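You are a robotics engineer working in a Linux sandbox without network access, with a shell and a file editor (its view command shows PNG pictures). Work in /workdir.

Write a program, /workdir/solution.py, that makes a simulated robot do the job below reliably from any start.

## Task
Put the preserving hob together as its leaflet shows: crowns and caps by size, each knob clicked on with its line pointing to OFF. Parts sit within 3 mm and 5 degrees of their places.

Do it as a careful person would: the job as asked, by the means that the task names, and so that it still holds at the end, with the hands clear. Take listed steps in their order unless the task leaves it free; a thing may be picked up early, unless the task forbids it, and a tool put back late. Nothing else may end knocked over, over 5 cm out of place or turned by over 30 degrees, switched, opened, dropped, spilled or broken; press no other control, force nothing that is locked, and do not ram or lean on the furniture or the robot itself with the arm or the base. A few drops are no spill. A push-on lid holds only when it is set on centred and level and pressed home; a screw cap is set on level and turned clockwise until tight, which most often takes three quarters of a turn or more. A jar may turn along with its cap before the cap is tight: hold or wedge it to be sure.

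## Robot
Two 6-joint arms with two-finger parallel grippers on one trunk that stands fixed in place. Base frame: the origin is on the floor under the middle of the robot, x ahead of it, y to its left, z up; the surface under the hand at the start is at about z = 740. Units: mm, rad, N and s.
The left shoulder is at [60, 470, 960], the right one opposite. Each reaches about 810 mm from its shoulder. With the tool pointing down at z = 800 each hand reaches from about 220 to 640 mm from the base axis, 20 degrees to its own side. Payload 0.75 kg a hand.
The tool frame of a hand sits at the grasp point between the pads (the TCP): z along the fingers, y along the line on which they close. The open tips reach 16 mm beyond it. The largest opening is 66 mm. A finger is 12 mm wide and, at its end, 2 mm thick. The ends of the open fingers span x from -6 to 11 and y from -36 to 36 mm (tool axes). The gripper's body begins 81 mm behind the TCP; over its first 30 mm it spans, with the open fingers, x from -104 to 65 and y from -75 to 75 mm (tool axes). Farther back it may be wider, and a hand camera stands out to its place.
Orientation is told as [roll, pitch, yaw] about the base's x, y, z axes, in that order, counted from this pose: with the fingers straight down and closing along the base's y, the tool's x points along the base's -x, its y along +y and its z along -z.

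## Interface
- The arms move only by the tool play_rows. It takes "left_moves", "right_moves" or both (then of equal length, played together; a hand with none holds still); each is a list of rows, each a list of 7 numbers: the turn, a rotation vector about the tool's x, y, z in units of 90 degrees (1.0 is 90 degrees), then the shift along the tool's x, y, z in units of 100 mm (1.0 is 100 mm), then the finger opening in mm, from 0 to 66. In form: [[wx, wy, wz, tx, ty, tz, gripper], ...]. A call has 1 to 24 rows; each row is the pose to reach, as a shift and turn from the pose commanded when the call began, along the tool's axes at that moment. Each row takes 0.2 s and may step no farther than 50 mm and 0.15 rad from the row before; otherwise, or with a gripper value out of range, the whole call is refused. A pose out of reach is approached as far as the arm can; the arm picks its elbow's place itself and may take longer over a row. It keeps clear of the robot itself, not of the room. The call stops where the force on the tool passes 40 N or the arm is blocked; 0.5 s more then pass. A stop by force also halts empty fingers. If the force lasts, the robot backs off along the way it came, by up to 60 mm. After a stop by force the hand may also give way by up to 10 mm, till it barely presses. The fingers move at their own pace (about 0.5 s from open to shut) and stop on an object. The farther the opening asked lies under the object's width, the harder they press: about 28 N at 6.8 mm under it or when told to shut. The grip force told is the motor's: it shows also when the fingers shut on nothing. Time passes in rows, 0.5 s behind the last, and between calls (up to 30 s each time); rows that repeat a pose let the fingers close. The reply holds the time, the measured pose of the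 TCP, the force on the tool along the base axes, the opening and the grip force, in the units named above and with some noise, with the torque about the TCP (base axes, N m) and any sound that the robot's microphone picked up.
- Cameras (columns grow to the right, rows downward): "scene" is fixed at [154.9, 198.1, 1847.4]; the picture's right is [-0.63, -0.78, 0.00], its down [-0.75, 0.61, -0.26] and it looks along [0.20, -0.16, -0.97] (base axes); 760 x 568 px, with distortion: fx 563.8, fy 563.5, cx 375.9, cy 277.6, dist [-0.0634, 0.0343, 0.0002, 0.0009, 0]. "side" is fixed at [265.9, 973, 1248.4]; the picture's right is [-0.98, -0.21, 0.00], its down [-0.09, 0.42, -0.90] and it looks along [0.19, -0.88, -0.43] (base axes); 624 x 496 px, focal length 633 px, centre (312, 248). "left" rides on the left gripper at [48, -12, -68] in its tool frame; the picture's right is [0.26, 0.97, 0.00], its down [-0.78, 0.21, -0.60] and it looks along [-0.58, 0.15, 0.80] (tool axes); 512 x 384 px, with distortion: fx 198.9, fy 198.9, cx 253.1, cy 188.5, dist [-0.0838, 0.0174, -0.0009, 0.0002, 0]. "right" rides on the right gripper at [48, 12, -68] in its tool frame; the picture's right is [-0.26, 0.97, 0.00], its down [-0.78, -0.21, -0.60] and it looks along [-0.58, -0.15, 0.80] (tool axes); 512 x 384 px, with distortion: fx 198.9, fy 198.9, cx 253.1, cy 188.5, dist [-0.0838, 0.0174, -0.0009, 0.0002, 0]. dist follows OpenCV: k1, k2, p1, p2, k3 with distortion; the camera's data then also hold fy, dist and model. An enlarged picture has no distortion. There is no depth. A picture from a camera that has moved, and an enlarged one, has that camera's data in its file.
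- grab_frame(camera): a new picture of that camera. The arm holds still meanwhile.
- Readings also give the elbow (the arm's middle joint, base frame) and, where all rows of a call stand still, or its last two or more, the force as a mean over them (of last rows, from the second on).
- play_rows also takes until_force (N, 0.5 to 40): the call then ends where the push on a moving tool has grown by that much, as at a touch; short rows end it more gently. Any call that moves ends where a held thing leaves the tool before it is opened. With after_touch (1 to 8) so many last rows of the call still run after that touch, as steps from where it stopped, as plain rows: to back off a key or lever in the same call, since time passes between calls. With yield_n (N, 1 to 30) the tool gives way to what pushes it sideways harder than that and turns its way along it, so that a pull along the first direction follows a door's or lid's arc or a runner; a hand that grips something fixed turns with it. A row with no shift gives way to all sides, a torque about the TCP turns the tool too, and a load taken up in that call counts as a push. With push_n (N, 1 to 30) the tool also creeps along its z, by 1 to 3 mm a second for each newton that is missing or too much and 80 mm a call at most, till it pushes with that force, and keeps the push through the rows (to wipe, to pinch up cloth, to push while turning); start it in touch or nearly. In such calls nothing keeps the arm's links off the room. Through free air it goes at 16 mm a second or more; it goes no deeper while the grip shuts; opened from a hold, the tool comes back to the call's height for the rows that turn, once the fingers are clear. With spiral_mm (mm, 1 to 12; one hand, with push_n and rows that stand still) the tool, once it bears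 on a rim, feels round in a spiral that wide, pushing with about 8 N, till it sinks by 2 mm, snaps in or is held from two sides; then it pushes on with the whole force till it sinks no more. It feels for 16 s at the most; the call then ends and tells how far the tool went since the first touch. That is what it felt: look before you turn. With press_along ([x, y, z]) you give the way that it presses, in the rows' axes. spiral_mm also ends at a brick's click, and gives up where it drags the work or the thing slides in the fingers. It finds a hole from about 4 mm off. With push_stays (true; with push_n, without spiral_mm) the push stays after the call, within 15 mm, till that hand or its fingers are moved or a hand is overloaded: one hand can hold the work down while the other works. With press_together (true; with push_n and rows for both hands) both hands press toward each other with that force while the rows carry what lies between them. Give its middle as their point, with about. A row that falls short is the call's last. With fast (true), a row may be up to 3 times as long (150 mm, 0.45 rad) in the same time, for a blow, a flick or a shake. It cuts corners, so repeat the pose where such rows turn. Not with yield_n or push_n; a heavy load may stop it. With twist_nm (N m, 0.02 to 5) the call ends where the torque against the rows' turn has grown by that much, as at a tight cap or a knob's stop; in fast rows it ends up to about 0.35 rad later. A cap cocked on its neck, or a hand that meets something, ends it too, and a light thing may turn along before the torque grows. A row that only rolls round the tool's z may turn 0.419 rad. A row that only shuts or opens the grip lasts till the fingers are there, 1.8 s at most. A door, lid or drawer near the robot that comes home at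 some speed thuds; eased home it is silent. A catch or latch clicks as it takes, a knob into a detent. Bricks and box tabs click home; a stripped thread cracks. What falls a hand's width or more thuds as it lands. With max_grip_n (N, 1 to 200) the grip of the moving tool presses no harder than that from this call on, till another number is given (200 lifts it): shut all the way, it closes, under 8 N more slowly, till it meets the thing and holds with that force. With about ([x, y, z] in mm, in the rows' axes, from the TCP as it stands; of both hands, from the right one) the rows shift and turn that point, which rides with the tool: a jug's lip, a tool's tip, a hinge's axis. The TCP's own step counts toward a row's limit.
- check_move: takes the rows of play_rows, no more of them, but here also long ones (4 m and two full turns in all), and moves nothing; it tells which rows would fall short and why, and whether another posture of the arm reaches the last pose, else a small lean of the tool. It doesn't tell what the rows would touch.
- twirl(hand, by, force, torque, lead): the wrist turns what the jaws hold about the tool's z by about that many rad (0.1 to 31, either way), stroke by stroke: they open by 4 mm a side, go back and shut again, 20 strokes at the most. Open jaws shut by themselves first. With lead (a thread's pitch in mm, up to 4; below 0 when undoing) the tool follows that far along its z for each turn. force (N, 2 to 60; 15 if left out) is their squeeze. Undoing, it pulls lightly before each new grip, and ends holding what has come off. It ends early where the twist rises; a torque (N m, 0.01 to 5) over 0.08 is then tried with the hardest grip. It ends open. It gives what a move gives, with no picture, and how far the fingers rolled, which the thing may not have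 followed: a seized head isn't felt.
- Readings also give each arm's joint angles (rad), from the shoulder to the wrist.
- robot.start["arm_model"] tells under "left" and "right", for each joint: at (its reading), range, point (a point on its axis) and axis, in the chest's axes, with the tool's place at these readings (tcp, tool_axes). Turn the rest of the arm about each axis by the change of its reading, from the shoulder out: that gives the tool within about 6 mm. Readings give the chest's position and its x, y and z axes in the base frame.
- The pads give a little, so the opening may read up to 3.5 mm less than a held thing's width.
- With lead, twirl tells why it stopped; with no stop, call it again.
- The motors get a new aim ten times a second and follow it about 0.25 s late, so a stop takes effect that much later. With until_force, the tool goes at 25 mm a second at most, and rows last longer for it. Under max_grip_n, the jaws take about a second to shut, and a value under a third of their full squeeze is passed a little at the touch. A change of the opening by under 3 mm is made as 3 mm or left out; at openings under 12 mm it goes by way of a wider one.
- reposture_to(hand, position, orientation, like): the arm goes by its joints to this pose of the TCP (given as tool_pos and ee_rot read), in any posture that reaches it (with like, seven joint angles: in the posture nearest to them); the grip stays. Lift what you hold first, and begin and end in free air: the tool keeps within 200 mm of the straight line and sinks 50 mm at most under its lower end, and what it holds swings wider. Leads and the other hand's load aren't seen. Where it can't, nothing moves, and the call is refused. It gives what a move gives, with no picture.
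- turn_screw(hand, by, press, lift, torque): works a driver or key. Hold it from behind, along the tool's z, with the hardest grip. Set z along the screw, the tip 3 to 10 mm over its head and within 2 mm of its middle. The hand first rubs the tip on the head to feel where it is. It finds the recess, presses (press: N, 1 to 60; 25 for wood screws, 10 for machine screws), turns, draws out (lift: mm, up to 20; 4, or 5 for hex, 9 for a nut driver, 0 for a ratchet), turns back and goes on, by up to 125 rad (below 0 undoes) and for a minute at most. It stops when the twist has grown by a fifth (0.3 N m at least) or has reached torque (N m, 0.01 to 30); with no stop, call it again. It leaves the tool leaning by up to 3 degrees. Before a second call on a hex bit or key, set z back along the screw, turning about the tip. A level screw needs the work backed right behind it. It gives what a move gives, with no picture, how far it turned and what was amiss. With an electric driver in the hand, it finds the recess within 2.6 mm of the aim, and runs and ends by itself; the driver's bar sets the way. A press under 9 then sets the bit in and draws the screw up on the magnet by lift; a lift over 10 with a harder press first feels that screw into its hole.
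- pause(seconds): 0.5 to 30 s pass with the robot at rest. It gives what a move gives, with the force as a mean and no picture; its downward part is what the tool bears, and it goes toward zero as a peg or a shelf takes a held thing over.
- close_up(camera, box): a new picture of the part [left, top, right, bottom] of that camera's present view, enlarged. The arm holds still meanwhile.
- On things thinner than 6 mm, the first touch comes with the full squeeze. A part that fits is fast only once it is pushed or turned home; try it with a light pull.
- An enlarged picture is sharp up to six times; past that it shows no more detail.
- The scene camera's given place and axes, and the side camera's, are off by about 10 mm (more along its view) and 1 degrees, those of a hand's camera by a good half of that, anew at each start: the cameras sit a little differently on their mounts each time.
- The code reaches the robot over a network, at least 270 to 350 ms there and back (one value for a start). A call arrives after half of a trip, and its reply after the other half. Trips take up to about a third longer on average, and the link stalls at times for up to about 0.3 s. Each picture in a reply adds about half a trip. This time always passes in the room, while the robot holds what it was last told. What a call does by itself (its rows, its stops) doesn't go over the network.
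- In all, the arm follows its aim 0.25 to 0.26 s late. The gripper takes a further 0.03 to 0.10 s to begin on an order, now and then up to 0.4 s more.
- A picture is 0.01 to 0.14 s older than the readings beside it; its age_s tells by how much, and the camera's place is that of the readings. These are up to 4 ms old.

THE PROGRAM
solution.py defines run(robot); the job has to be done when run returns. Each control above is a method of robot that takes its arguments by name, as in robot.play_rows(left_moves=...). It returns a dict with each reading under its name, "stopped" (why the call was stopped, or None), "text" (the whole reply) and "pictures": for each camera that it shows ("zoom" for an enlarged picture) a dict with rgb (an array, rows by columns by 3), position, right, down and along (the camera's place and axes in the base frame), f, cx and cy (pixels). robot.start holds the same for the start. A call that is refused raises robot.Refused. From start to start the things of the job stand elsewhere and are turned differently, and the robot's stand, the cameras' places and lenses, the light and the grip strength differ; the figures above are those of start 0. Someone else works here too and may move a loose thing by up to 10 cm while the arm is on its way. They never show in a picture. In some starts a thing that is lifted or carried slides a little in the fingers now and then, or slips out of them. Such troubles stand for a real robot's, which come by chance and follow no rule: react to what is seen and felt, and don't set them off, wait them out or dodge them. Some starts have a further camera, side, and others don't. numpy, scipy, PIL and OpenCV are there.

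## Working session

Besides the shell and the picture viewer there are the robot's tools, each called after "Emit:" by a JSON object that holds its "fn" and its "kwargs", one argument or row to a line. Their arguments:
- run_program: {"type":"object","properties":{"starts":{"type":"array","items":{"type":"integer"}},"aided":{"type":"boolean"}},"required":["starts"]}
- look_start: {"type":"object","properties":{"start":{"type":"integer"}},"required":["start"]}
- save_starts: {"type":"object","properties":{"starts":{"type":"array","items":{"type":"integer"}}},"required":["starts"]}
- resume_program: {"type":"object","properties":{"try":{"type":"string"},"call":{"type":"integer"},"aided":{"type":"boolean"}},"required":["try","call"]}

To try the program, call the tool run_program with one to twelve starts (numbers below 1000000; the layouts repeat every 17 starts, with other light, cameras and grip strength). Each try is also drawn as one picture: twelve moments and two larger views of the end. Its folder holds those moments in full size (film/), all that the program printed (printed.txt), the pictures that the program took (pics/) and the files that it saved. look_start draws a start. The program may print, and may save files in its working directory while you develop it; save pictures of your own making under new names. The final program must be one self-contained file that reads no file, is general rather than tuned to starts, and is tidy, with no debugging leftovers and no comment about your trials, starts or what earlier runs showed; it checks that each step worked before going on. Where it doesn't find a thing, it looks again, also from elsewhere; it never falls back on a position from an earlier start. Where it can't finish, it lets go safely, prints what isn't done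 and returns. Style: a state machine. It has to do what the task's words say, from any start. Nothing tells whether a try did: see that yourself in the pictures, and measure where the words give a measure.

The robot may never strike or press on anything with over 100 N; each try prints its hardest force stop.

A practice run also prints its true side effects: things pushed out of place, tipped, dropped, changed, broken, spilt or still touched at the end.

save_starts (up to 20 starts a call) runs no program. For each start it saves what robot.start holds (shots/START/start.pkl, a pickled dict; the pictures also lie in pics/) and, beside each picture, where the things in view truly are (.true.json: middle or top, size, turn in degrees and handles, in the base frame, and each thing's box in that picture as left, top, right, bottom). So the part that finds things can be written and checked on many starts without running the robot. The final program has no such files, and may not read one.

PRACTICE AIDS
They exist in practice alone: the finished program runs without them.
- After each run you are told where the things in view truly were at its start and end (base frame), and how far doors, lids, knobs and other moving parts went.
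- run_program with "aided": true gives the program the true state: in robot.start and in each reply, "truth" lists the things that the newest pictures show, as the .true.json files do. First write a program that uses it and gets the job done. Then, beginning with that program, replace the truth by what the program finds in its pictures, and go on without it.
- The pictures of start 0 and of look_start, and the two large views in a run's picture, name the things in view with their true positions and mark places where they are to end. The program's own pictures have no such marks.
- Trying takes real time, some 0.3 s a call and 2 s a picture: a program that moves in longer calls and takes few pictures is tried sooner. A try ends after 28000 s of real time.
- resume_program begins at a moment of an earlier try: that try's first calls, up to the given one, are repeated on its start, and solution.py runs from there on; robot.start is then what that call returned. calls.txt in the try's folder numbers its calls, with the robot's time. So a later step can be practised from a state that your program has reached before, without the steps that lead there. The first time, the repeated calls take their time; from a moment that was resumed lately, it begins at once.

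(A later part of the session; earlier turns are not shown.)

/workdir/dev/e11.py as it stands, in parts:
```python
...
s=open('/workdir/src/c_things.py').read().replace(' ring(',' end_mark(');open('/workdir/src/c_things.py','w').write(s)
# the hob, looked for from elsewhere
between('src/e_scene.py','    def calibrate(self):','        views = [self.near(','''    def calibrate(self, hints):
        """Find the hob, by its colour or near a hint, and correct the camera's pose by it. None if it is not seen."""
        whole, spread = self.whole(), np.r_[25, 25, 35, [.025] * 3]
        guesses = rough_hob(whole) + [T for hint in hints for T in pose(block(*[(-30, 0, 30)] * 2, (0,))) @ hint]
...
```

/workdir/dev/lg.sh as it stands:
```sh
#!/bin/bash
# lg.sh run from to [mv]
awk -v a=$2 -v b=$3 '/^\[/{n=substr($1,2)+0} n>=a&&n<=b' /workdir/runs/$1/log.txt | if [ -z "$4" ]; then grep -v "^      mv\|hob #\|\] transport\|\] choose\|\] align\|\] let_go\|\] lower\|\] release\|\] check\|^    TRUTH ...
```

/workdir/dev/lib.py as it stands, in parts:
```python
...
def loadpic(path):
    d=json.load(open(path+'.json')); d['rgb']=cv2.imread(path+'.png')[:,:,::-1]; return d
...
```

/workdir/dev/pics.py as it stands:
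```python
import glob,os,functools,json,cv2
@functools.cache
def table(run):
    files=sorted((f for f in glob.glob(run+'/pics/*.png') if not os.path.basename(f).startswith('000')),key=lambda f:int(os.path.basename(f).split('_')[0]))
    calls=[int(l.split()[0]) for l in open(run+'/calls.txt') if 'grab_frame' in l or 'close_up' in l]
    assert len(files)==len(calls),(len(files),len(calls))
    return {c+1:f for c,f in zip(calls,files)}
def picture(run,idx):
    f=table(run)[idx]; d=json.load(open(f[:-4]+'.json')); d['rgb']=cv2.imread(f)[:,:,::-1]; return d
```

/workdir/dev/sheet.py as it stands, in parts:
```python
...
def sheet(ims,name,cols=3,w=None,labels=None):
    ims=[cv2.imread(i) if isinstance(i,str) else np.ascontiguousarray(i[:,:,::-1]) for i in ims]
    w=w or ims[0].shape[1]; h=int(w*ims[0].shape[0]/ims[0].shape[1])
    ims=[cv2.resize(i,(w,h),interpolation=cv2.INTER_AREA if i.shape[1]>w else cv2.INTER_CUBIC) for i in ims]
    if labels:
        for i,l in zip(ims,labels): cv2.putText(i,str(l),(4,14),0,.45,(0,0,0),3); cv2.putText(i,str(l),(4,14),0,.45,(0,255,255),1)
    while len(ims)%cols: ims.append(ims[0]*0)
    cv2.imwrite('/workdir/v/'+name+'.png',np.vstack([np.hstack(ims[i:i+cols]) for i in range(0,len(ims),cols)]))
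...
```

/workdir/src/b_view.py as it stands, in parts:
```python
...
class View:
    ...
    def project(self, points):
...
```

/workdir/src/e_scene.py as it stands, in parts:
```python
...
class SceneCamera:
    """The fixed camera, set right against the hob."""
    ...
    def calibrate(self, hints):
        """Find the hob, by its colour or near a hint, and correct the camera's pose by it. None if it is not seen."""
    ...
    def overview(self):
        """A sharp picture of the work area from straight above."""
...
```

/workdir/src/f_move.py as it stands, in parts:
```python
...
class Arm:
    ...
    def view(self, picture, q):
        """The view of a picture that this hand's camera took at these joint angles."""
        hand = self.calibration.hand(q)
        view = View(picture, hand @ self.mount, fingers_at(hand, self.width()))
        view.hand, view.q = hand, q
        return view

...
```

Emit:
{"fn": "run_program", "kwargs": {
  "starts": [42,43,44,45,46,47,48,49,50,51,52,53],
  "aided": true
}}

```text
start 42: the program ran to its end; ended at 1267 s after 925 calls; force stops 0; side effects: none; picture: runs/017_start42/film.png
truly, at the start (base frame, mm): mixer tube middle [356.0, 218.0, 761.0], turned 163.0 degrees; large burner crown middle [612.0, -171.0, 752.0], turned -82.0 degrees; large burner cap middle [351.0, -120.0, 748.0], turned 0.0 degrees; pan support middle [572.0, 385.0, 766.0], turned -89.0 degrees; mixer tube middle [348.0, 284.0, 761.0], turned -10.0 degrees; small burner crown middle [597.0, -270.0, 752.0], turned -74.0 degrees; small burner cap middle [331.0, -286.0, 748.0], turned -30.0 degrees; pan support middle [396.0, 402.0, 766.0], turned 90.0 degrees; mixer tube middle [296.0, 383.0, 761.0], turned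 -104.0 degrees; medium burner crown middle [489.0, -190.0, 752.0], turned 64.0 degrees; medium burner cap middle [422.0, -279.0, 748.0], turned -94.0 degrees; pan support middle [611.0, 532.0, 766.0], turned -90.0 degrees; hob knob middle [299.0, 107.0, 753.0], turned 72.0 degrees; hob knob middle [358.0, 32.0, 753.0], turned -141.0 degrees; hob knob middle [279.0, 42.0, 753.0], turned -131.0 degrees; preserving hob middle [503.0, 100.0, 773.0], turned -90.0 degrees
truly, at the end (base frame, mm): mixer tube middle [534.0, 235.0, 783.0], turned 174.0 degrees; large burner crown middle [534.0, 235.0, 800.0], turned -36.0 degrees; large burner cap middle [534.0, 234.0, 815.0], turned 0.0 degrees; pan support middle [534.0, 234.0, 808.0], turned -90.0 degrees; mixer tube middle [533.0, 110.0, 783.0], turned -111.0 degrees; small burner crown middle [533.0, 109.0, 800.0], turned -14.0 degrees; small burner cap middle [533.0, 109.0, 815.0], turned 25.0 degrees; pan support middle [532.0, -15.0, 808.0], turned -90.0 degrees; mixer tube middle [533.0, -15.0, 783.0], turned 113.0 degrees; medium burner crown middle [534.0, -15.0, 800.0], turned -12.0 degrees; medium burner cap middle [534.0, -15.0, 815.0], turned -154.0 degrees; pan support middle [532.0, 110.0, 808.0], turned -90.0 degrees; hob knob middle [437.0, -15.0, 796.0], turned -90.0 degrees; hob knob middle [437.0, 235.0, 796.0], turned -91.0 degrees; hob knob middle [437.0, 110.0, 796.0], turned -91.0 degrees
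setback mishap mixer tube 106
setback mishap large crown 357
setback mishap small cap 521
setback mishap knob 859
time 1261.2 805 setbacks 4

start 43: the program ran to its end; ended at 3442 s after 2399 calls; force stops 0; side effects: hob medium cap on the floor; picture: runs/017_start43/film.png
truly, at the start (base frame, mm): mixer tube middle [517.0, 258.0, 761.0], turned -72.0 degrees; large burner crown middle [552.0, -300.0, 752.0], turned -6.0 degrees; large burner cap middle [375.0, -271.0, 748.0], turned 47.0 degrees; pan support middle [700.0, 348.0, 766.0], turned -91.0 degrees; mixer tube middle [591.0, 271.0, 761.0], turned 99.0 degrees; small burner crown middle [533.0, -387.0, 752.0], turned -91.0 degrees; small burner cap middle [297.0, -376.0, 748.0], turned -102.0 degrees; pan support middle [328.0, 320.0, 766.0], turned -79.0 degrees; mixer tube middle [324.0, 187.0, 761.0], turned 106.0 degrees; medium burner crown middle [472.0, -260.0, 752.0], turned 94.0 degrees; medium burner cap middle [463.0, -346.0, 748.0], turned -173.0 degrees; pan support middle [513.0, 414.0, 766.0], turned -64.0 degrees; hob knob middle [300.0, 52.0, 753.0], turned -53.0 degrees; hob knob middle [320.0, -51.0, 753.0], turned 75.0 degrees; hob knob middle [320.0, -150.0, 753.0], turned -126.0 degrees; preserving hob middle [503.0, 0.0, 773.0], turned -90.0 degrees
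truly, at the end (base frame, mm): mixer tube middle [533.0, 10.0, 783.0], turned -23.0 degrees; large burner crown middle [533.0, 135.0, 800.0], turned 15.0 degrees; large burner cap middle [533.0, 135.0, 815.0], turned 154.0 degrees; pan support middle [700.0, 348.0, 766.0], turned -91.0 degrees; mixer tube middle [533.0, 135.0, 783.0], turned 84.0 degrees; small burner crown middle [534.0, 10.0, 800.0], turned -119.0 degrees; small burner cap middle [535.0, 10.0, 815.0], turned 169.0 degrees; pan support middle [331.0, 308.0, 766.0], turned -80.0 degrees; mixer tube middle [533.0, -114.0, 783.0], turned 68.0 degrees; medium burner crown middle [533.0, -115.0, 800.0], turned -53.0 degrees; medium burner cap middle [-3715.0, 76.0, 8.0], turned 20.0 degrees; pan support middle [513.0, 414.0, 766.0], turned -64.0 degrees; hob knob middle [290.0, 51.0, 753.0], turned -59.0 degrees; hob knob middle [320.0, -51.0, 753.0], turned 75.0 degrees; hob knob middle [320.0, -150.0, 753.0], turned -126.0 degrees
setback mishap mixer tube 68
setback mishap medium crown 296
setback approach medium crown 312
setback approach medium crown 354
setback approach medium crown 555
setback mishap medium crown 613
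setback mishap medium cap 703
setback approach medium cap 887
setback approach medium cap 953
setback approach medium cap 1020
setback approach medium cap 1087
setback approach medium cap 1154
setback choose medium cap 1215
setback approach medium cap 1279
setback approach medium cap 1346
setback approach medium cap 1415
setback approach medium cap 1481
setback approach medium cap 1546
setback choose medium cap 1606
setback approach medium cap 1670
setback approach medium cap 1737
setback approach medium cap 1803
setback approach medium cap 1870
setback approach medium cap 1937
setback approach medium cap 2004
setback approach medium cap 2070
setback approach medium cap 2137
setback approach medium cap 2204
setback approach medium cap 2271
setback approach medium cap 2337
setback choose medium cap 2399
Not done: 1 x medium cap not in place.
Not done: 3 x pan support not in place.
Not done: 3 x knob not in place.
time 3438.1 1720 setbacks 43

start 44: the program ran to its end; ended at 1491 s after 1111 calls; force stops 0; side effects: none; picture: runs/017_start44/film.png
truly, at the start (base frame, mm): mixer tube middle [335.0, 213.0, 761.0], turned 63.0 degrees; large burner crown middle [578.0, -173.0, 752.0], turned -179.0 degrees; large burner cap middle [340.0, -182.0, 748.0], turned 33.0 degrees; pan support middle [646.0, 475.0, 766.0], turned -5.0 degrees; mixer tube middle [416.0, -14.0, 761.0], turned -128.0 degrees; small burner crown middle [618.0, -261.0, 752.0], turned -103.0 degrees; small burner cap middle [385.0, -294.0, 748.0], turned -19.0 degrees; pan support middle [489.0, 389.0, 766.0], turned -79.0 degrees; mixer tube middle [353.0, -19.0, 761.0], turned 178.0 degrees; medium burner crown middle [439.0, -157.0, 752.0], turned -78.0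 degrees; medium burner cap middle [461.0, -256.0, 748.0], turned -4.0 degrees; pan support middle [399.0, 555.0, 766.0], turned -14.0 degrees; hob knob middle [382.0, 140.0, 753.0], turned 119.0 degrees; hob knob middle [393.0, 43.0, 753.0], turned 25.0 degrees; hob knob middle [377.0, -82.0, 753.0], turned -59.0 degrees; preserving hob middle [553.0, 100.0, 773.0], turned -90.0 degrees
truly, at the end (base frame, mm): mixer tube middle [583.0, -15.0, 783.0], turned -172.0 degrees; large burner crown middle [584.0, 235.0, 800.0], turned -103.0 degrees; large burner cap middle [584.0, 234.0, 815.0], turned 94.0 degrees; pan support middle [584.0, 109.0, 808.0], turned 0.0 degrees; mixer tube middle [583.0, 110.0, 783.0], turned -128.0 degrees; small burner crown middle [583.0, 109.0, 800.0], turned -100.0 degrees; small burner cap middle [583.0, 109.0, 815.0], turned -19.0 degrees; pan support middle [583.0, 234.0, 808.0], turned -90.0 degrees; mixer tube middle [584.0, 235.0, 783.0], turned -151.0 degrees; medium burner crown middle [583.0, -16.0, 800.0], turned -151.0 degrees; medium burner cap middle [583.0, -16.0, 815.0], turned 97.0 degrees; pan support middle [584.0, -14.0, 808.0], turned 90.0 degrees; hob knob middle [487.0, 235.0, 796.0], turned -92.0 degrees; hob knob middle [487.0, 110.0, 796.0], turned -90.0 degrees; hob knob middle [487.0, -15.0, 796.0], turned -90.0 degrees
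setback mishap mixer tube 180
setback approach medium crown 365
setback mishap small crown 439
setback mishap medium cap 522
setback mishap pan support 805
time 1486.4 928 setbacks 5

start 45: the program ran to its end; ended at 1357 s after 980 calls; force stops 0; side effects: none; picture: runs/017_start45/film.png
truly, at the start (base frame, mm): mixer tube middle [390.0, 292.0, 761.0], turned 131.0 degrees; large burner crown middle [683.0, -186.0, 752.0], turned 80.0 degrees; large burner cap middle [381.0, -205.0, 748.0], turned 95.0 degrees; pan support middle [398.0, 390.0, 766.0], turned -92.0 degrees; mixer tube middle [344.0, 176.0, 761.0], turned -23.0 degrees; small burner crown middle [631.0, -263.0, 752.0], turned -73.0 degrees; small burner cap middle [367.0, -287.0, 748.0], turned 171.0 degrees; pan support middle [755.0, 514.0, 766.0], turned -124.0 degrees; mixer tube middle [408.0, 208.0, 761.0], turned -155.0 degrees; medium burner crown middle [566.0, -183.0, 752.0], turned -90.0 degrees; medium burner cap middle [508.0, -268.0, 748.0], turned -4.0 degrees; pan support middle [507.0, 531.0, 766.0], turned 175.0 degrees; hob knob middle [400.0, 87.0, 753.0], turned -156.0 degrees; hob knob middle [407.0, 16.0, 753.0], turned -150.0 degrees; hob knob middle [412.0, -124.0, 753.0], turned 173.0 degrees; preserving hob middle [553.0, 100.0, 773.0], turned -90.0 degrees
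truly, at the end (base frame, mm): mixer tube middle [583.0, -15.0, 783.0], turned 12.0 degrees; large burner crown middle [583.0, 235.0, 800.0], turned 80.0 degrees; large burner cap middle [583.0, 235.0, 815.0], turned 140.0 degrees; pan support middle [583.0, 234.0, 808.0], turned 0.0 degrees; mixer tube middle [583.0, 235.0, 783.0], turned -5.0 degrees; small burner crown middle [584.0, 110.0, 800.0], turned 128.0 degrees; small burner cap middle [584.0, 110.0, 815.0], turned -151.0 degrees; pan support middle [706.0, 329.0, 786.0], turned -120.0 degrees; mixer tube middle [583.0, 110.0, 783.0], turned 146.0 degrees; medium burner crown middle [583.0, -14.0, 800.0], turned -46.0 degrees; medium burner cap middle [582.0, -14.0, 815.0], turned 101.0 degrees; pan support middle [584.0, 109.0, 808.0], turned 90.0 degrees; hob knob middle [400.0, 87.0, 753.0], turned -156.0 degrees; hob knob middle [407.0, 16.0, 753.0], turned -150.0 degrees; hob knob middle [412.0, -124.0, 753.0], turned 173.0 degrees
setback find_hob None 5
setback mishap mixer tube 84
setback mishap small crown 283
setback approach small crown 300
setback mishap small crown 356
setback mishap pan support 792
setback choose pan support 803
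setback choose None 859
setback choose None 866
setback choose None 923
setback choose None 980
Not done: 1 x pan support not in place.
Not done: 3 x knob not in place.
time 1353.8 826 setbacks 40

start 46: the program ran to its end; ended at 2317 s after 1566 calls; force stops 0; side effects: none; picture: runs/017_start46/film.png
truly, at the start (base frame, mm): mixer tube middle [330.0, 356.0, 761.0], turned 61.0 degrees; large burner crown middle [619.0, -258.0, 752.0], turned 167.0 degrees; large burner cap middle [387.0, -257.0, 748.0], turned -174.0 degrees; pan support middle [665.0, 304.0, 766.0], turned -80.0 degrees; mixer tube middle [383.0, 221.0, 761.0], turned -134.0 degrees; small burner crown middle [740.0, -314.0, 752.0], turned -148.0 degrees; small burner cap middle [375.0, -333.0, 748.0], turned -70.0 degrees; pan support middle [530.0, 281.0, 766.0], turned -89.0 degrees; mixer tube middle [380.0, 90.0, 761.0], turned -102.0 degrees; medium burner crown middle [503.0, -264.0, 752.0], turned -19.0 degrees; medium burner cap middle [527.0, -348.0, 748.0], turned -91.0 degrees; pan support middle [498.0, 443.0, 766.0], turned -122.0 degrees; hob knob middle [379.0, 24.0, 753.0], turned 56.0 degrees; hob knob middle [361.0, -50.0, 753.0], turned 171.0 degrees; hob knob middle [408.0, -145.0, 753.0], turned -73.0 degrees; preserving hob middle [553.0, 0.0, 773.0], turned -90.0 degrees
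truly, at the end (base frame, mm): mixer tube middle [583.0, 10.0, 783.0], turned -23.0 degrees; large burner crown middle [583.0, 135.0, 800.0], turned -105.0 degrees; large burner cap middle [584.0, 134.0, 815.0], turned -83.0 degrees; pan support middle [583.0, 134.0, 808.0], turned -90.0 degrees; mixer tube middle [583.0, -115.0, 783.0], turned -172.0 degrees; small burner crown middle [584.0, 10.0, 800.0], turned -130.0 degrees; small burner cap middle [584.0, 10.0, 815.0], turned 109.0 degrees; pan support middle [584.0, -115.0, 808.0], turned 90.0 degrees; mixer tube middle [583.0, 135.0, 783.0], turned -142.0 degrees; medium burner crown middle [584.0, -114.0, 800.0], turned 27.0 degrees; medium burner cap middle [584.0, -114.0, 815.0], turned 111.0 degrees; pan support middle [584.0, 9.0, 808.0], turned 0.0 degrees; hob knob middle [487.0, -115.0, 796.0], turned -90.0 degrees; hob knob middle [487.0, 135.0, 796.0], turned -90.0 degrees; hob knob middle [396.0, -47.0, 758.0], turned -24.0 degrees
setback find_hob None 5
setback mishap medium cap 474
setback approach medium cap 493
setback approach medium cap 497
setback approach medium cap 537
setback mishap knob 919
setback choose knob 1112
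setback choose None 1174
setback choose None 1235
setback approach knob 1301
setback approach knob 1370
setback choose knob 1433
setback approach knob 1499
setback approach knob 1504
setback choose knob 1566
Not done: 1 x knob not in place.
time 2311.0 1275 setbacks 44

start 47: the program ran to its end; ended at 1239 s after 909 calls; force stops 0; side effects: none; picture: runs/017_start47/film.png
truly, at the start (base frame, mm): mixer tube middle [498.0, 368.0, 761.0], turned 47.0 degrees; large burner crown middle [641.0, -251.0, 752.0], turned -117.0 degrees; large burner cap middle [341.0, -199.0, 748.0], turned -140.0 degrees; pan support middle [701.0, 363.0, 766.0], turned 29.0 degrees; mixer tube middle [307.0, 214.0, 761.0], turned -178.0 degrees; small burner crown middle [603.0, -342.0, 752.0], turned 31.0 degrees; small burner cap middle [348.0, -297.0, 748.0], turned 50.0 degrees; pan support middle [338.0, 394.0, 766.0], turned -109.0 degrees; mixer tube middle [646.0, 102.0, 761.0], turned 166.0 degrees; medium burner crown middle [485.0, -209.0, 752.0], turned 35.0 degrees; medium burner cap middle [472.0, -309.0, 748.0], turned -59.0 degrees; pan support middle [505.0, 497.0, 766.0], turned -85.0 degrees; hob knob middle [336.0, 122.0, 753.0], turned -99.0 degrees; hob knob middle [322.0, 46.0, 753.0], turned 49.0 degrees; hob knob middle [348.0, -84.0, 753.0], turned 141.0 degrees; preserving hob middle [503.0, 50.0, 773.0], turned -90.0 degrees
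truly, at the end (base frame, mm): mixer tube middle [533.0, 184.0, 783.0], turned 40.0 degrees; large burner crown middle [533.0, 184.0, 800.0], turned -13.0 degrees; large burner cap middle [341.0, -199.0, 748.0], turned -140.0 degrees; pan support middle [701.0, 363.0, 766.0], turned 29.0 degrees; mixer tube middle [533.0, 60.0, 783.0], turned 113.0 degrees; small burner crown middle [533.0, 60.0, 800.0], turned 109.0 degrees; small burner cap middle [348.0, -297.0, 748.0], turned 50.0 degrees; pan support middle [338.0, 394.0, 766.0], turned -109.0 degrees; mixer tube middle [533.0, -65.0, 783.0], turned 144.0 degrees; medium burner crown middle [455.0, -155.0, 764.0], turned 150.0 degrees; medium burner cap middle [472.0, -309.0, 748.0], turned -59.0 degrees; pan support middle [505.0, 497.0, 766.0], turned -85.0 degrees; hob knob middle [336.0, 122.0, 753.0], turned -99.0 degrees; hob knob middle [324.0, 48.0, 753.0], turned 49.0 degrees; hob knob middle [348.0, -84.0, 753.0], turned 141.0 degrees
setback mishap medium crown 196
setback mishap medium crown 229
setback mishap small crown 309
setback approach small crown 327
setback choose large crown 496
setback choose None 554
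setback choose None 615
setback choose None 673
setback choose None 733
setback choose None 790
setback choose None 852
setback choose None 909
Not done: 1 x medium crown not in place.
Not done: 1 x large cap not in place.
Not done: 1 x small cap not in place.
Not done: 1 x medium cap not in place.
Not done: 3 x pan support not in place.
Not done: 3 x knob not in place.
time 1234.0 770 setbacks 44

start 48: the program ran to its end; ended at 1426 s after 1021 calls; force stops 0; side effects: none; picture: runs/017_start48/film.png
truly, at the start (base frame, mm): mixer tube middle [358.0, 1.0, 761.0], turned -3.0 degrees; large burner crown middle [602.0, -284.0, 752.0], turned -96.0 degrees; large burner cap middle [387.0, -239.0, 748.0], turned -105.0 degrees; pan support middle [603.0, 300.0, 766.0], turned -107.0 degrees; mixer tube middle [400.0, -30.0, 761.0], turned -78.0 degrees; small burner crown middle [595.0, -377.0, 752.0], turned -157.0 degrees; small burner cap middle [387.0, -355.0, 748.0], turned -146.0 degrees; pan support middle [425.0, 330.0, 766.0], turned -135.0 degrees; mixer tube middle [325.0, -95.0, 761.0], turned -13.0 degrees; medium burner crown middle [476.0, -270.0, 752.0], turned -67.0 degrees; medium burner cap middle [481.0, -388.0, 748.0], turned -75.0 degrees; pan support middle [623.0, 455.0, 766.0], turned -162.0 degrees; hob knob middle [410.0, 194.0, 753.0], turned 54.0 degrees; hob knob middle [378.0, -80.0, 753.0], turned 80.0 degrees; hob knob middle [397.0, -154.0, 753.0], turned -101.0 degrees; preserving hob middle [553.0, 0.0, 773.0], turned -90.0 degrees
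truly, at the end (base frame, mm): mixer tube middle [584.0, 134.0, 783.0], turned 37.0 degrees; large burner crown middle [584.0, 134.0, 800.0], turned -33.0 degrees; large burner cap middle [584.0, 134.0, 815.0], turned -133.0 degrees; pan support middle [584.0, 134.0, 808.0], turned 0.0 degrees; mixer tube middle [583.0, -115.0, 783.0], turned -80.0 degrees; small burner crown middle [584.0, 11.0, 800.0], turned -34.0 degrees; small burner cap middle [584.0, 10.0, 815.0], turned -30.0 degrees; pan support middle [584.0, 9.0, 808.0], turned 0.0 degrees; mixer tube middle [583.0, 10.0, 783.0], turned 48.0 degrees; medium burner crown middle [584.0, -115.0, 800.0], turned -136.0 degrees; medium burner cap middle [584.0, -115.0, 815.0], turned 16.0 degrees; pan support middle [584.0, -116.0, 808.0], turned 0.0 degrees; hob knob middle [487.0, 135.0, 796.0], turned -90.0 degrees; hob knob middle [487.0, 10.0, 796.0], turned -91.0 degrees; hob knob middle [487.0, -115.0, 796.0], turned -90.0 degrees
setback find_hob None 5
setback mishap mixer tube 90
setback mishap medium crown 259
setback mishap small cap 508
setback approach small cap 526
setback mishap pan support 670
time 1420.9 874 setbacks 15

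start 49: the program ran to its end; ended at 1551 s after 1090 calls; force stops 0; side effects: none; picture: runs/017_start49/film.png
truly, at the start (base frame, mm): mixer tube middle [390.0, 1.0, 761.0], turned -92.0 degrees; large burner crown middle [549.0, -278.0, 752.0], turned -69.0 degrees; large burner cap middle [338.0, -338.0, 748.0], turned -104.0 degrees; pan support middle [598.0, 305.0, 766.0], turned -172.0 degrees; mixer tube middle [387.0, -208.0, 761.0], turned -9.0 degrees; small burner crown middle [712.0, -345.0, 752.0], turned -74.0 degrees; small burner cap middle [431.0, -357.0, 748.0], turned -85.0 degrees; pan support middle [443.0, 295.0, 766.0], turned 164.0 degrees; mixer tube middle [412.0, 57.0, 761.0], turned 103.0 degrees; medium burner crown middle [448.0, -282.0, 752.0], turned -54.0 degrees; medium burner cap middle [506.0, -389.0, 748.0], turned -75.0 degrees; pan support middle [655.0, 446.0, 766.0], turned -91.0 degrees; hob knob middle [323.0, -7.0, 753.0], turned -90.0 degrees; hob knob middle [413.0, -57.0, 753.0], turned -115.0 degrees; hob knob middle [416.0, -146.0, 753.0], turned 106.0 degrees; preserving hob middle [553.0, 0.0, 773.0], turned -90.0 degrees
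truly, at the end (base frame, mm): mixer tube middle [583.0, 135.0, 783.0], turned -58.0 degrees; large burner crown middle [584.0, 135.0, 800.0], turned -43.0 degrees; large burner cap middle [584.0, 135.0, 815.0], turned 135.0 degrees; pan support middle [584.0, 9.0, 808.0], turned -90.0 degrees; mixer tube middle [583.0, 10.0, 783.0], turned -112.0 degrees; small burner crown middle [583.0, 11.0, 800.0], turned -73.0 degrees; small burner cap middle [583.0, 11.0, 815.0], turned -171.0 degrees; pan support middle [583.0, -116.0, 808.0], turned 0.0 degrees; mixer tube middle [583.0, -115.0, 783.0], turned 67.0 degrees; medium burner crown middle [583.0, -116.0, 800.0], turned 3.0 degrees; medium burner cap middle [583.0, -116.0, 815.0], turned -120.0 degrees; pan support middle [584.0, 134.0, 808.0], turned 0.0 degrees; hob knob middle [487.0, 135.0, 796.0], turned -90.0 degrees; hob knob middle [487.0, -115.0, 796.0], turned -90.0 degrees; hob knob middle [487.0, 10.0, 796.0], turned -89.0 degrees
setback mishap large crown 296
setback approach large cap 565
setback mishap pan support 638
setback mishap pan support 788
setback mishap knob 866
time 1545.3 901 setbacks 5

start 50: the program ran to its end; ended at 1354 s after 937 calls; force stops 0; side effects: none; picture: runs/017_start50/film.png
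truly, at the start (base frame, mm): mixer tube middle [330.0, 111.0, 761.0], turned -70.0 degrees; large burner crown middle [574.0, -323.0, 752.0], turned -74.0 degrees; large burner cap middle [287.0, -292.0, 748.0], turned 168.0 degrees; pan support middle [519.0, 254.0, 766.0], turned -88.0 degrees; mixer tube middle [280.0, 108.0, 761.0], turned -46.0 degrees; small burner crown middle [569.0, -440.0, 752.0], turned 110.0 degrees; small burner cap middle [298.0, -377.0, 748.0], turned 154.0 degrees; pan support middle [362.0, 278.0, 766.0], turned -46.0 degrees; mixer tube middle [370.0, -160.0, 761.0], turned 89.0 degrees; medium burner crown middle [491.0, -306.0, 752.0], turned -85.0 degrees; medium burner cap middle [410.0, -435.0, 748.0], turned -42.0 degrees; pan support middle [560.0, 396.0, 766.0], turned 105.0 degrees; hob knob middle [333.0, -63.0, 753.0], turned -153.0 degrees; hob knob middle [305.0, -163.0, 753.0], turned 151.0 degrees; hob knob middle [379.0, -305.0, 753.0], turned 65.0 degrees; preserving hob middle [503.0, -50.0, 773.0], turned -90.0 degrees
truly, at the end (base frame, mm): mixer tube middle [533.0, 85.0, 783.0], turned -113.0 degrees; large burner crown middle [534.0, 85.0, 800.0], turned -64.0 degrees; large burner cap middle [534.0, 84.0, 815.0], turned -150.0 degrees; pan support middle [534.0, -164.0, 808.0], turned 90.0 degrees; mixer tube middle [533.0, -40.0, 783.0], turned -92.0 degrees; small burner crown middle [533.0, -39.0, 800.0], turned -176.0 degrees; small burner cap middle [533.0, -39.0, 815.0], turned 77.0 degrees; pan support middle [534.0, -41.0, 808.0], turned 0.0 degrees; mixer tube middle [533.0, -165.0, 783.0], turned 113.0 degrees; medium burner crown middle [533.0, -164.0, 800.0], turned -60.0 degrees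; medium burner cap middle [533.0, -164.0, 815.0], turned 18.0 degrees; pan support middle [533.0, 85.0, 808.0], turned 90.0 degrees; hob knob middle [437.0, 85.0, 796.0], turned -89.0 degrees; hob knob middle [437.0, -40.0, 796.0], turned -91.0 degrees; hob knob middle [437.0, -165.0, 796.0], turned -90.0 degrees
setback find_hob None 5
setback mishap large crown 294
setback approach large crown 309
setback mishap large cap 488
setback approach large cap 504
setback mishap knob 803
time 1349.8 787 setbacks 15

start 51: the program ran to its end; ended at 2180 s after 1546 calls; force stops 0; side effects: hob knob on the floor; picture: runs/017_start51/film.png
truly, at the start (base frame, mm): mixer tube middle [354.0, 93.0, 761.0], turned -93.0 degrees; large burner crown middle [607.0, -226.0, 752.0], turned -26.0 degrees; large burner cap middle [375.0, -239.0, 748.0], turned -92.0 degrees; pan support middle [539.0, 342.0, 766.0], turned -94.0 degrees; mixer tube middle [347.0, 160.0, 761.0], turned -84.0 degrees; small burner crown middle [556.0, -306.0, 752.0], turned -87.0 degrees; small burner cap middle [334.0, -342.0, 748.0], turned 78.0 degrees; pan support middle [380.0, 414.0, 766.0], turned -4.0 degrees; mixer tube middle [345.0, -28.0, 761.0], turned -121.0 degrees; medium burner crown middle [490.0, -205.0, 752.0], turned -66.0 degrees; medium burner cap middle [424.0, -341.0, 748.0], turned -59.0 degrees; pan support middle [634.0, 488.0, 766.0], turned 180.0 degrees; hob knob middle [301.0, 47.0, 753.0], turned 97.0 degrees; hob knob middle [342.0, -110.0, 753.0], turned -32.0 degrees; hob knob middle [277.0, -225.0, 753.0], turned 122.0 degrees; preserving hob middle [503.0, 50.0, 773.0], turned -90.0 degrees
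truly, at the end (base frame, mm): mixer tube middle [533.0, 185.0, 783.0], turned -77.0 degrees; large burner crown middle [533.0, 185.0, 800.0], turned 42.0 degrees; large burner cap middle [533.0, 185.0, 815.0], turned -15.0 degrees; pan support middle [534.0, 185.0, 808.0], turned 180.0 degrees; mixer tube middle [533.0, 60.0, 783.0], turned -113.0 degrees; small burner crown middle [534.0, 61.0, 800.0], turned -30.0 degrees; small burner cap middle [534.0, 61.0, 815.0], turned -146.0 degrees; pan support middle [532.0, -64.0, 808.0], turned 180.0 degrees; mixer tube middle [533.0, -65.0, 783.0], turned -113.0 degrees; medium burner crown middle [534.0, -65.0, 800.0], turned -29.0 degrees; medium burner cap middle [535.0, -65.0, 815.0], turned 47.0 degrees; pan support middle [532.0, 59.0, 808.0], turned -180.0 degrees; hob knob middle [437.0, 185.0, 796.0], turned -90.0 degrees; hob knob middle [849.0, 284.0, 18.0], turned 90.0 degrees; hob knob middle [437.0, -65.0, 796.0], turned -90.0 degrees
setback mishap mixer tube 69
setback mishap medium crown 243
setback approach medium crown 261
setback mishap large crown 397
setback mishap pan support 782
setback mishap knob 991
setback choose knob 1168
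setback choose None 1232
setback choose None 1295
setback choose None 1359
setback choose None 1422
setback choose None 1484
setback choose None 1546
Not done: 1 x knob not in place.
time 2175.1 1208 setbacks 41

start 52: the program ran to its end; ended at 790 s after 582 calls; force stops 0; side effects: none; picture: runs/017_start52/film.png
truly, at the start (base frame, mm): mixer tube middle [372.0, 155.0, 761.0], turned -121.0 degrees; large burner crown middle [694.0, -256.0, 752.0], turned -86.0 degrees; large burner cap middle [329.0, -253.0, 748.0], turned 130.0 degrees; pan support middle [642.0, 443.0, 766.0], turned -36.0 degrees; mixer tube middle [317.0, 341.0, 761.0], turned 180.0 degrees; small burner crown middle [608.0, -322.0, 752.0], turned 12.0 degrees; small burner cap middle [344.0, -340.0, 748.0], turned 109.0 degrees; pan support middle [421.0, 287.0, 766.0], turned -86.0 degrees; mixer tube middle [635.0, 326.0, 761.0], turned -124.0 degrees; medium burner crown middle [475.0, -275.0, 752.0], turned -102.0 degrees; medium burner cap middle [419.0, -370.0, 748.0], turned -172.0 degrees; pan support middle [361.0, 438.0, 766.0], turned -19.0 degrees; hob knob middle [347.0, 1.0, 753.0], turned -157.0 degrees; hob knob middle [359.0, -64.0, 753.0], turned -8.0 degrees; hob knob middle [275.0, -72.0, 753.0], turned 35.0 degrees; preserving hob middle [503.0, 0.0, 773.0], turned -90.0 degrees
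truly, at the end (base frame, mm): mixer tube middle [422.0, 139.0, 803.0], turned -132.0 degrees; large burner crown middle [694.0, -256.0, 752.0], turned -86.0 degrees; large burner cap middle [329.0, -253.0, 748.0], turned 130.0 degrees; pan support middle [642.0, 443.0, 766.0], turned -36.0 degrees; mixer tube middle [532.0, 10.0, 783.0], turned -110.0 degrees; small burner crown middle [608.0, -322.0, 752.0], turned 12.0 degrees; small burner cap middle [344.0, -340.0, 748.0], turned 109.0 degrees; pan support middle [421.0, 287.0, 766.0], turned -86.0 degrees; mixer tube middle [533.0, 135.0, 783.0], turned -143.0 degrees; medium burner crown middle [475.0, -275.0, 752.0], turned -102.0 degrees; medium burner cap middle [419.0, -370.0, 748.0], turned -172.0 degrees; pan support middle [361.0, 438.0, 766.0], turned -19.0 degrees; hob knob middle [347.0, 1.0, 753.0], turned -157.0 degrees; hob knob middle [359.0, -64.0, 753.0], turned -8.0 degrees; hob knob middle [275.0, -72.0, 753.0], turned 35.0 degrees
setback find_hob None 5
setback mishap mixer tube 142
setback mishap mixer tube 168
setback choose mixer tube 277
setback choose None 338
setback choose None 399
setback choose None 459
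setback choose None 520
setback choose None 582
Not done: 1 x mixer tube not in place.
Not done: 1 x large crown not in place.
Not done: 1 x small crown not in place.
Not done: 1 x medium crown not in place.
Not done: 1 x large cap not in place.
Not done: 1 x small cap not in place.
Not done: 1 x medium cap not in place.
Not done: 3 x pan support not in place.
Not done: 3 x knob not in place.
time 785.6 469 setbacks 42

start 53: the program ran to its end; ended at 893 s after 645 calls; force stops 0; side effects: none; picture: runs/017_start53/film.png
truly, at the start (base frame, mm): mixer tube middle [396.0, 51.0, 761.0], turned -138.0 degrees; large burner crown middle [612.0, -253.0, 752.0], turned -85.0 degrees; large burner cap middle [385.0, -221.0, 748.0], turned 110.0 degrees; pan support middle [579.0, 290.0, 766.0], turned -77.0 degrees; mixer tube middle [390.0, 124.0, 761.0], turned -143.0 degrees; small burner crown middle [689.0, -322.0, 752.0], turned -59.0 degrees; small burner cap middle [357.0, -327.0, 748.0], turned -113.0 degrees; pan support middle [355.0, 232.0, 766.0], turned -94.0 degrees; mixer tube middle [337.0, 384.0, 761.0], turned 120.0 degrees; medium burner crown middle [475.0, -260.0, 752.0], turned 65.0 degrees; medium burner cap middle [499.0, -377.0, 748.0], turned -90.0 degrees; pan support middle [466.0, 455.0, 766.0], turned -87.0 degrees; hob knob middle [355.0, -29.0, 753.0], turned -95.0 degrees; hob knob middle [414.0, -92.0, 753.0], turned 100.0 degrees; hob knob middle [350.0, -111.0, 753.0], turned 89.0 degrees; preserving hob middle [553.0, 0.0, 773.0], turned -90.0 degrees
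truly, at the end (base frame, mm): mixer tube middle [583.0, 135.0, 783.0], turned -96.0 degrees; large burner crown middle [612.0, -253.0, 752.0], turned -85.0 degrees; large burner cap middle [385.0, -221.0, 748.0], turned 110.0 degrees; pan support middle [579.0, 290.0, 766.0], turned -77.0 degrees; mixer tube middle [583.0, -114.0, 783.0], turned -157.0 degrees; small burner crown middle [689.0, -322.0, 752.0], turned -59.0 degrees; small burner cap middle [357.0, -327.0, 748.0], turned -113.0 degrees; pan support middle [355.0, 232.0, 766.0], turned -94.0 degrees; mixer tube middle [583.0, 3.0, 802.0], turned -31.0 degrees; medium burner crown middle [475.0, -260.0, 752.0], turned 65.0 degrees; medium burner cap middle [499.0, -377.0, 748.0], turned -90.0 degrees; pan support middle [466.0, 455.0, 766.0], turned -87.0 degrees; hob knob middle [355.0, -29.0, 753.0], turned -95.0 degrees; hob knob middle [414.0, -92.0, 753.0], turned 100.0 degrees; hob knob middle [350.0, -111.0, 753.0], turned 89.0 degrees
setback mishap mixer tube 200
setback choose mixer tube 213
setback choose None 275
setback choose None 336
setback choose None 398
setback choose None 459
setback choose None 522
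setback choose None 583
setback choose None 645
Not done: 1 x mixer tube not in place.
Not done: 1 x large crown not in place.
Not done: 1 x small crown not in place.
Not done: 1 x medium crown not in place.
Not done: 1 x large cap not in place.
Not done: 1 x small cap not in place.
Not done: 1 x medium cap not in place.
Not done: 3 x pan support not in place.
Not done: 3 x knob not in place.
time 888.4 620 setbacks 41
```

```bash
cd /workdir/dev; ./lg.sh 017_start52 135 345 | grep -v "^\[.*\(grasp\|inspect\)\|stand #\|held #\|OFF" | cut -c1-150 | head -40; echo; ./lg.sh 017_start53 190 280 | cut -c1-150 | head -24; echo; ./lg.sh 017_start47 190 560 | grep -v "^\[.*\(grasp\|inspect\)\|stand #\|held #\|OFF" | cut -c1-150 | head -70
```

```text
[142 213s 124r] mishap 
 SETBACK 11 in mishap -> let_go
[144 216s 125r] survey 
 loose 13 seated 0
[155 222s 137r] approach mixer tube left tilt 8 from [637.5 336.9 740. ] to [536.2 145.3 762. ] seat 0 cost 0.6
 STOP 168 play_rows stopped in row 8 (left hand): the held thing left the tool; the commanded pose is now the measured one
[168 248s 146r] mishap 
 SETBACK 12 in mishap -> let_go
[170 252s 147r] survey 
 sync left 171 True [0.8 0.2 -0.5] [0. -18.5 -3.4 3.2 -2.9 -1.9]
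 loose 13 seated 0
[182 260s 162r] approach mixer tube left tilt 8 from [637.6 336.4 740. ] to [536.2 145.3 762. ] seat 0 cost 0.6
[223 321s 187r] survey 
 loose 12 seated 1
[234 328s 196r] approach mixer tube left tilt 23 from [317.4 350.7 740. ] to [537.2 20.3 762. ] seat 1 cost 2.6
[266 380s 220r] survey 
 loose 11 seated 2
 SETBACK 17 in choose -> survey
[277 388s 230r] survey 
 loose 11 seated 2
[286 388s 240r] search 
[327 459s 266r] survey 
 loose 11 seated 2
 SETBACK 22 in choose -> survey
[338 467s 279r] survey 
 loose 11 seated 2

[200 282s 192r] mishap 
 SETBACK 1 in mishap -> let_go
[202 285s 193r] survey 
 fallen? mixer tube [581.7 -1. 802. ] 22 share 0.89 n 100 at [576.2 18.5 797.4] lean 90
 fallen? mixer tube [336.8 386.4 750. ] 19 share 0.04 n 5 at [327.1 412.1 742.6] lean 19
 loose 13 seated 2
 SETBACK 6 in choose -> survey
[213 291s 210r] survey 
 fallen? mixer tube [336.5 386.8 750. ] 19 share 0.03 n 5 at [327. 411.9 742.6] lean 20
 fallen? mixer tube [581.7 -1. 802. ] 22 share 0.88 n 98 at [576.2 18.5 797.4] lean 90
 loose 12 seated 2
[222 291s 222r] search 
[264 368s 246r] survey 
 fallen? mixer tube [336.8 387.5 750. ] 20 share 0.04 n 6 at [330.8 403.7 742.6] lean 20
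 fallen? mixer tube [581.7 -1. 802. ] 22 share 0.89 n 100 at [576.2 18.5 797.4] lean 90
 loose 13 seated 2
 SETBACK 11 in choose -> survey
[275 376s 268r] survey 
 fallen? mixer tube [336.5 386.8 750. ] 19 share 0.04 n 6 at [330.8 404.3 742.6] lean 20
 fallen? mixer tube [581.7 -1. 802. ] 22 share 0.89 n 100 at [576.2 18.5 797.4] lean 90
 loose 12 seated 2

 STOP 196 play_rows stopped in row 7 (right hand): the held thing left the tool; the commanded pose is now the measured one
[196 277s 189r] mishap 
 SETBACK 1 in mishap -> let_go
[198 281s 189r] survey 
 sync right 199 True [-0.2 0.2 0.4] [0.8 -14.6 -3.2 -5.2 3.4 0.1]
 loose 12 seated 3
[210 288s 201r] approach medium crown right tilt 16 from [504.8 -213.1 740. ] to [553.1 -67.4 788. ] seat 0 cost 2.4
 HARNESS drop crown 0.46 [537.5 -146.9 831.1]
[229 324s 212r] mishap 
 SETBACK 2 in mishap -> let_go
[231 328s 212r] survey 
 fallen? medium crown [492.7 -199.7 750. ] 38 share 0.41 n 66 at [481.7 -160.9 765. ] lean 180
 loose 11 seated 3
[242 334s 227r] search 
[283 400s 254r] survey 
 fallen? medium crown [492.4 -199.4 750. ] 38 share 0.44 n 64 at [480.4 -154.3 745.8] lean 22
 loose 11 seated 3
[294 407s 267r] approach small crown right tilt 0 from [625.6 -344.2 740. ] to [341.8 -28.3 740. ] seat None cost 4.6
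 STOP 309 play_rows stopped in row 5 (right hand): the held thing left the tool; the commanded pose is now the measured one
[309 437s 275r] mishap 
 SETBACK 3 in mishap -> let_go
[311 442s 276r] survey 
 sync right 312 True [0. 0.5 0.7] [2.5 -18.7 0.2 -1.2 -4.6 -0.1]
 fallen? small crown [492. -199.4 750. ] 40 share 0.65 n 50 at [480.9 -168.1 761.7] lean 93
 fallen? medium crown [492. -199.4 750. ] 38 share 0.40 n 87 at [474.5 -154.2 764.9] lean 90
 fallen? small crown [626.1 -347.3 750. ] 33 share 0.76 n 104 at [625.9 -358. 740. ] lean 0
 fallen? medium crown [626.1 -347.3 750. ] 31 share 0.40 n 102 at [629.2 -358.7 765. ] lean 180
 loose 11 seated 3
[323 449s 288r] approach small crown right tilt 0 from [625.9 -358. 740. ] to [341.8 -28.3 740. ] seat None cost 4.5
 SETBACK 4 in approach -> choose
[327 465s 292r] approach small crown right tilt 45 from [628.8 -363.9 765.4] to [342.7 -123.8 761. ] seat None cost 17.4
 fallen? small crown [628.8 -364. 752.9] 30 share 0.45 n 72 at [627.2 -365.8 764.9] lean 180
 fallen? small crown [628.2 -363.1 750.8] 30 share 0.60 n 100 at [628.3 -363.2 765.1] lean 179
[354 505s 313r] survey 
 fallen? medium crown [492. -199.7 750. ] 38 share 0.42 n 68 at [481.8 -161.1 765. ] lean 180
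 fallen? medium crown [626.8 -336. 750. ] 28 share 0.05 n 7 at [662.9 -288.1 765. ] lean 87
 fallen? medium crown [351.9 -134.6 750. ] 32 share 0.49 n 84 at [336.6 -126.7 765. ] lean 90
 fallen? medium crown [340.9 43.1 750. ] 10 share 0.32 n 63 at [336.2 55.2 746.3] lean 20
 loose 11 seated 3
[365 511s 325r] approach small crown right tilt 40 from [342.7 -123.8 761. ] to [552. 57.6 788. ] seat 0 cost 7.5
 fallen? small crown [346.3 -132.7 761.2] 30 share 0.53 n 82 at [348. -121.5 761. ] lean 90
[405 579s 355r] survey 
 fallen? medium crown [492.4 -199.4 750. ] 38 share 0.38 n 85 at [474.5 -154.5 765. ] lean 90
 fallen? medium crown [626.5 -336. 750. ] 28 share 0.04 n 8 at [661. -289.9 765. ] lean 90
 fallen? medium crown [553.9 58.5 802. ] 14 share 0.57 n 108 at [551.4 61.9 801.3] lean 20
 fallen? medium crown [340.9 43.1 750. ] 10 share 0.32 n 64 at [339.2 58.3 746.3] lean 20
 loose 10 seated 4
[416 587s 367r] approach large crown right tilt 16 from [662.8 -252.9 740. ] to [341.8 -28.3 740. ] seat None cost 4.9
[442 635s 384r] survey 
 fallen? medium crown [650.5 -287.8 750. ] 70 share 0.15 n 34 at [710.5 -226.5 764.9] lean 89
 fallen? medium crown [492. -199.7 750. ] 38 share 0.36 n 79 at [474.4 -154.4 765. ] lean 90
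 fallen? medium crown [345.5 -3.6 750. ] 56 share 0.48 n 89 at [337.8 -25.1 771.4] lean 20
 fallen? medium crown [553.9 58.5 802. ] 14 share 0.58 n 109 at [548.8 64.2 811.3] lean 20
 loose 10 seated 4
[453 641s 396r] approach large crown left tilt 0 from [342.2 -26. 740. ] to [550.8 182.6 788. ] seat 0 cost 0.6
[485 691s 418r] survey 
 fallen? medium crown [650.5 -288.2 750. ] 70 share 0.16 n 38 at [711.7 -227.3 765. ] lean 90
 fallen? medium crown [492. -199.7 750. ] 38 share 0.35 n 78 at [474.3 -154.5 765. ] lean 90
 fallen? medium crown [552.9 183.9 802. ] 21 share 0.35 n 71 at [551.5 196.1 811.3] lean 20
 fallen? medium crown [553.9 58.5 802. ] 14 share 0.57 n 103 at [548.5 64.3 811.3] lean 20
 fallen? medium crown [340.9 43.1 750. ] 10 share 0.31 n 60 at [347.2 58.1 746.3] lean 20
 loose 9 seated 5
 SETBACK 9 in choose -> survey
[496 699s 435r] survey 
 fallen? medium crown [650.5 -287.8 750. ] 70 share 0.15 n 34 at [710.7 -226.7 765. ] lean 90
 fallen? medium crown [492. -199.4 750. ] 38 share 0.40 n 55 at [474.8 -150.9 746.3] lean 20
 fallen? medium crown [552.9 183.9 802. ] 21 share 0.36 n 75 at [548.9 197.1 819.3] lean 20
 fallen? medium crown [553.9 58.5 802. ] 14 share 0.56 n 116 at [539.7 63.4 819.4] lean 20
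 fallen? medium crown [340.9 43.1 750. ] 10 share 0.31 n 60 at [347.3 58.1 746.3] lean 20
 loose 9 seated 5
```

```bash
cd /workdir/dev; cat replay.py; cat sheet.py; grep -c "held thing left" ../runs/01[4-7]*/log.txt | grep -v ":0"; grep -h HARNESS ../runs/017*/log.txt | awk '{print $2,$3}' | sort | uniq -c; head -30 ../runs/017_start52/calls.txt | cut -c1-150
```

```text
from lib import *
from pics import picture,table
class Replay:
    """robot stand-in that serves the pictures of a run from a call on"""
    def __init__(s,run,call=0):
        s.run='/workdir/runs/'+run; s.keys=[k for k in table(s.run) if k>call]
        s.start={'pictures':{'scene':loadpic(s.run+'/pics/000_scene')}}
    def seek(s,call): s.keys=[k for k in table(s.run) if k>call]
    def grab_frame(s,camera): return {'pictures':{camera:picture(s.run,s.keys.pop(0))}}
    def close_up(s,camera,box): return {'pictures':{'zoom':picture(s.run,s.keys.pop(0))}}
def scene_at(run,call):
    R=Replay(run); sc=SceneCamera(R); hob=sc.calibrate(); R.seek(call); return sc,hob,sc.overview()
import cv2,numpy as np,sys
def sheet(ims,name,cols=3,w=None,labels=None):
    ims=[cv2.imread(i) if isinstance(i,str) else np.ascontiguousarray(i[:,:,::-1]) for i in ims]
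    w=w or ims[0].shape[1]; h=int(w*ims[0].shape[0]/ims[0].shape[1])
    ims=[cv2.resize(i,(w,h),interpolation=cv2.INTER_AREA if i.shape[1]>w else cv2.INTER_CUBIC) for i in ims]
    if labels:
        for i,l in zip(ims,labels): cv2.putText(i,str(l),(4,14),0,.45,(0,0,0),3); cv2.putText(i,str(l),(4,14),0,.45,(0,255,255),1)
    while len(ims)%cols: ims.append(ims[0]*0)
    cv2.imwrite('/workdir/v/'+name+'.png',np.vstack([np.hstack(ims[i:i+cols]) for i in range(0,len(ims),cols)]))
if __name__=='__main__':
    sheet(sys.argv[4:],sys.argv[1],int(sys.argv[2]),int(sys.argv[3]),[a.split('/')[-1][:-4] for a in sys.argv[4:]])
../runs/014_start0/log.txt:1
../runs/014_start4/log.txt:2
../runs/014_start7/log.txt:2
../runs/015_start21/log.txt:1
../runs/015_start22/log.txt:2
../runs/015_start29/log.txt:3
../runs/016_start36/log.txt:2
../runs/017_start42/log.txt:1
../runs/017_start45/log.txt:1
../runs/017_start47/log.txt:2
../runs/017_start49/log.txt:1
../runs/017_start51/log.txt:1
../runs/017_start52/log.txt:1
      6 deaf 
      6 drop cap
      9 drop crown
      5 drop knob
      5 drop support
      7 drop tube
      7 no press
1 0.9 s reposture_to
2 4.9 s play_rows
3 6.0 s reposture_to
4 10.0 s play_rows
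5 10.3 s grab_frame
6 14.5 s play_rows
7 14.8 s grab_frame
8 17.0 s play_rows
9 17.3 s grab_frame
10 19.6 s play_rows
11 19.9 s grab_frame
12 24.0 s play_rows
13 28.1 s play_rows
14 28.4 s grab_frame
15 30.5 s play_rows
16 30.8 s grab_frame
17 33.0 s play_rows
18 33.3 s grab_frame
19 37.5 s play_rows
20 38.5 s reposture_to
21 39.7 s play_rows
22 40.7 s reposture_to
23 41.9 s play_rows
24 42.2 s grab_frame
25 44.7 s close_up
26 45.2 s close_up
27 45.8 s grab_frame
28 46.2 s close_up
29 46.7 s close_up
30 47.2 s close_up
```

```bash
cd /workdir/dev; cat > replay.py <<'EOF'
from lib import *
from pics import picture,table
from t27 import world_at,chain
class Replay:
    """robot stand-in that serves the pictures of a run from a call on"""
    def __init__(s,run,call=0):
        s.run='/workdir/runs/'+run; s.seek(call)
        s.start={'pictures':{'scene':loadpic(s.run+'/pics/000_scene')}}
    def seek(s,call): s.keys=[k for k in table(s.run) if k>call]
    def grab_frame(s,camera):
        while camera not in table(s.run)[s.keys[0]]: s.keys.pop(0)
        return {'pictures':{camera:picture(s.run,s.keys.pop(0))}}
    def close_up(s,camera,box): return {'pictures':{'zoom':picture(s.run,s.keys.pop(0))}}
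def scene(run):
    R=Replay(run); n=[int(l[1:].split()[0]) for l in open(R.run+'/log.txt') if '] find_hob' in l][-1]; R.seek(n+1)
    sc=SceneCamera(R); sc.hob=sc.calibrate([]); return sc
def top_at(sc,call): sc.robot.seek(call); return sc.overview()
def crop(view,point,r=70,k=3):
    u=view.project(np.array(point,float)); im=(255*(view.rgb/255)**.7).astype(np.uint8)
    return cv2.resize(cv2.getRectSubPix(im,(2*r,2*r),tuple(map(float,u))),None,fx=k,fy=k,interpolation=cv2.INTER_CUBIC)
EOF
cat > t36.py <<'EOF'
from replay import *
ims=[];lab=[]
for run,n,p,r in (('017_start52',144,(425,149,803),80),('017_start53',202,(575,3,802),80),('017_start47',231,(475,-158,764),80),('017_start45',794,(706,329,786),140),('017_start46',921,(396,-47,758),80),('017_start46',1112,(396,-47,758),80)):
    sc=scene(run); ims.append(crop(top_at(sc,n),p,r)); lab.append(f'{run} {n}')
sheet(ims,'a',3,480,lab)
EOF
python3 t36.py
```

```text
(no output)
```

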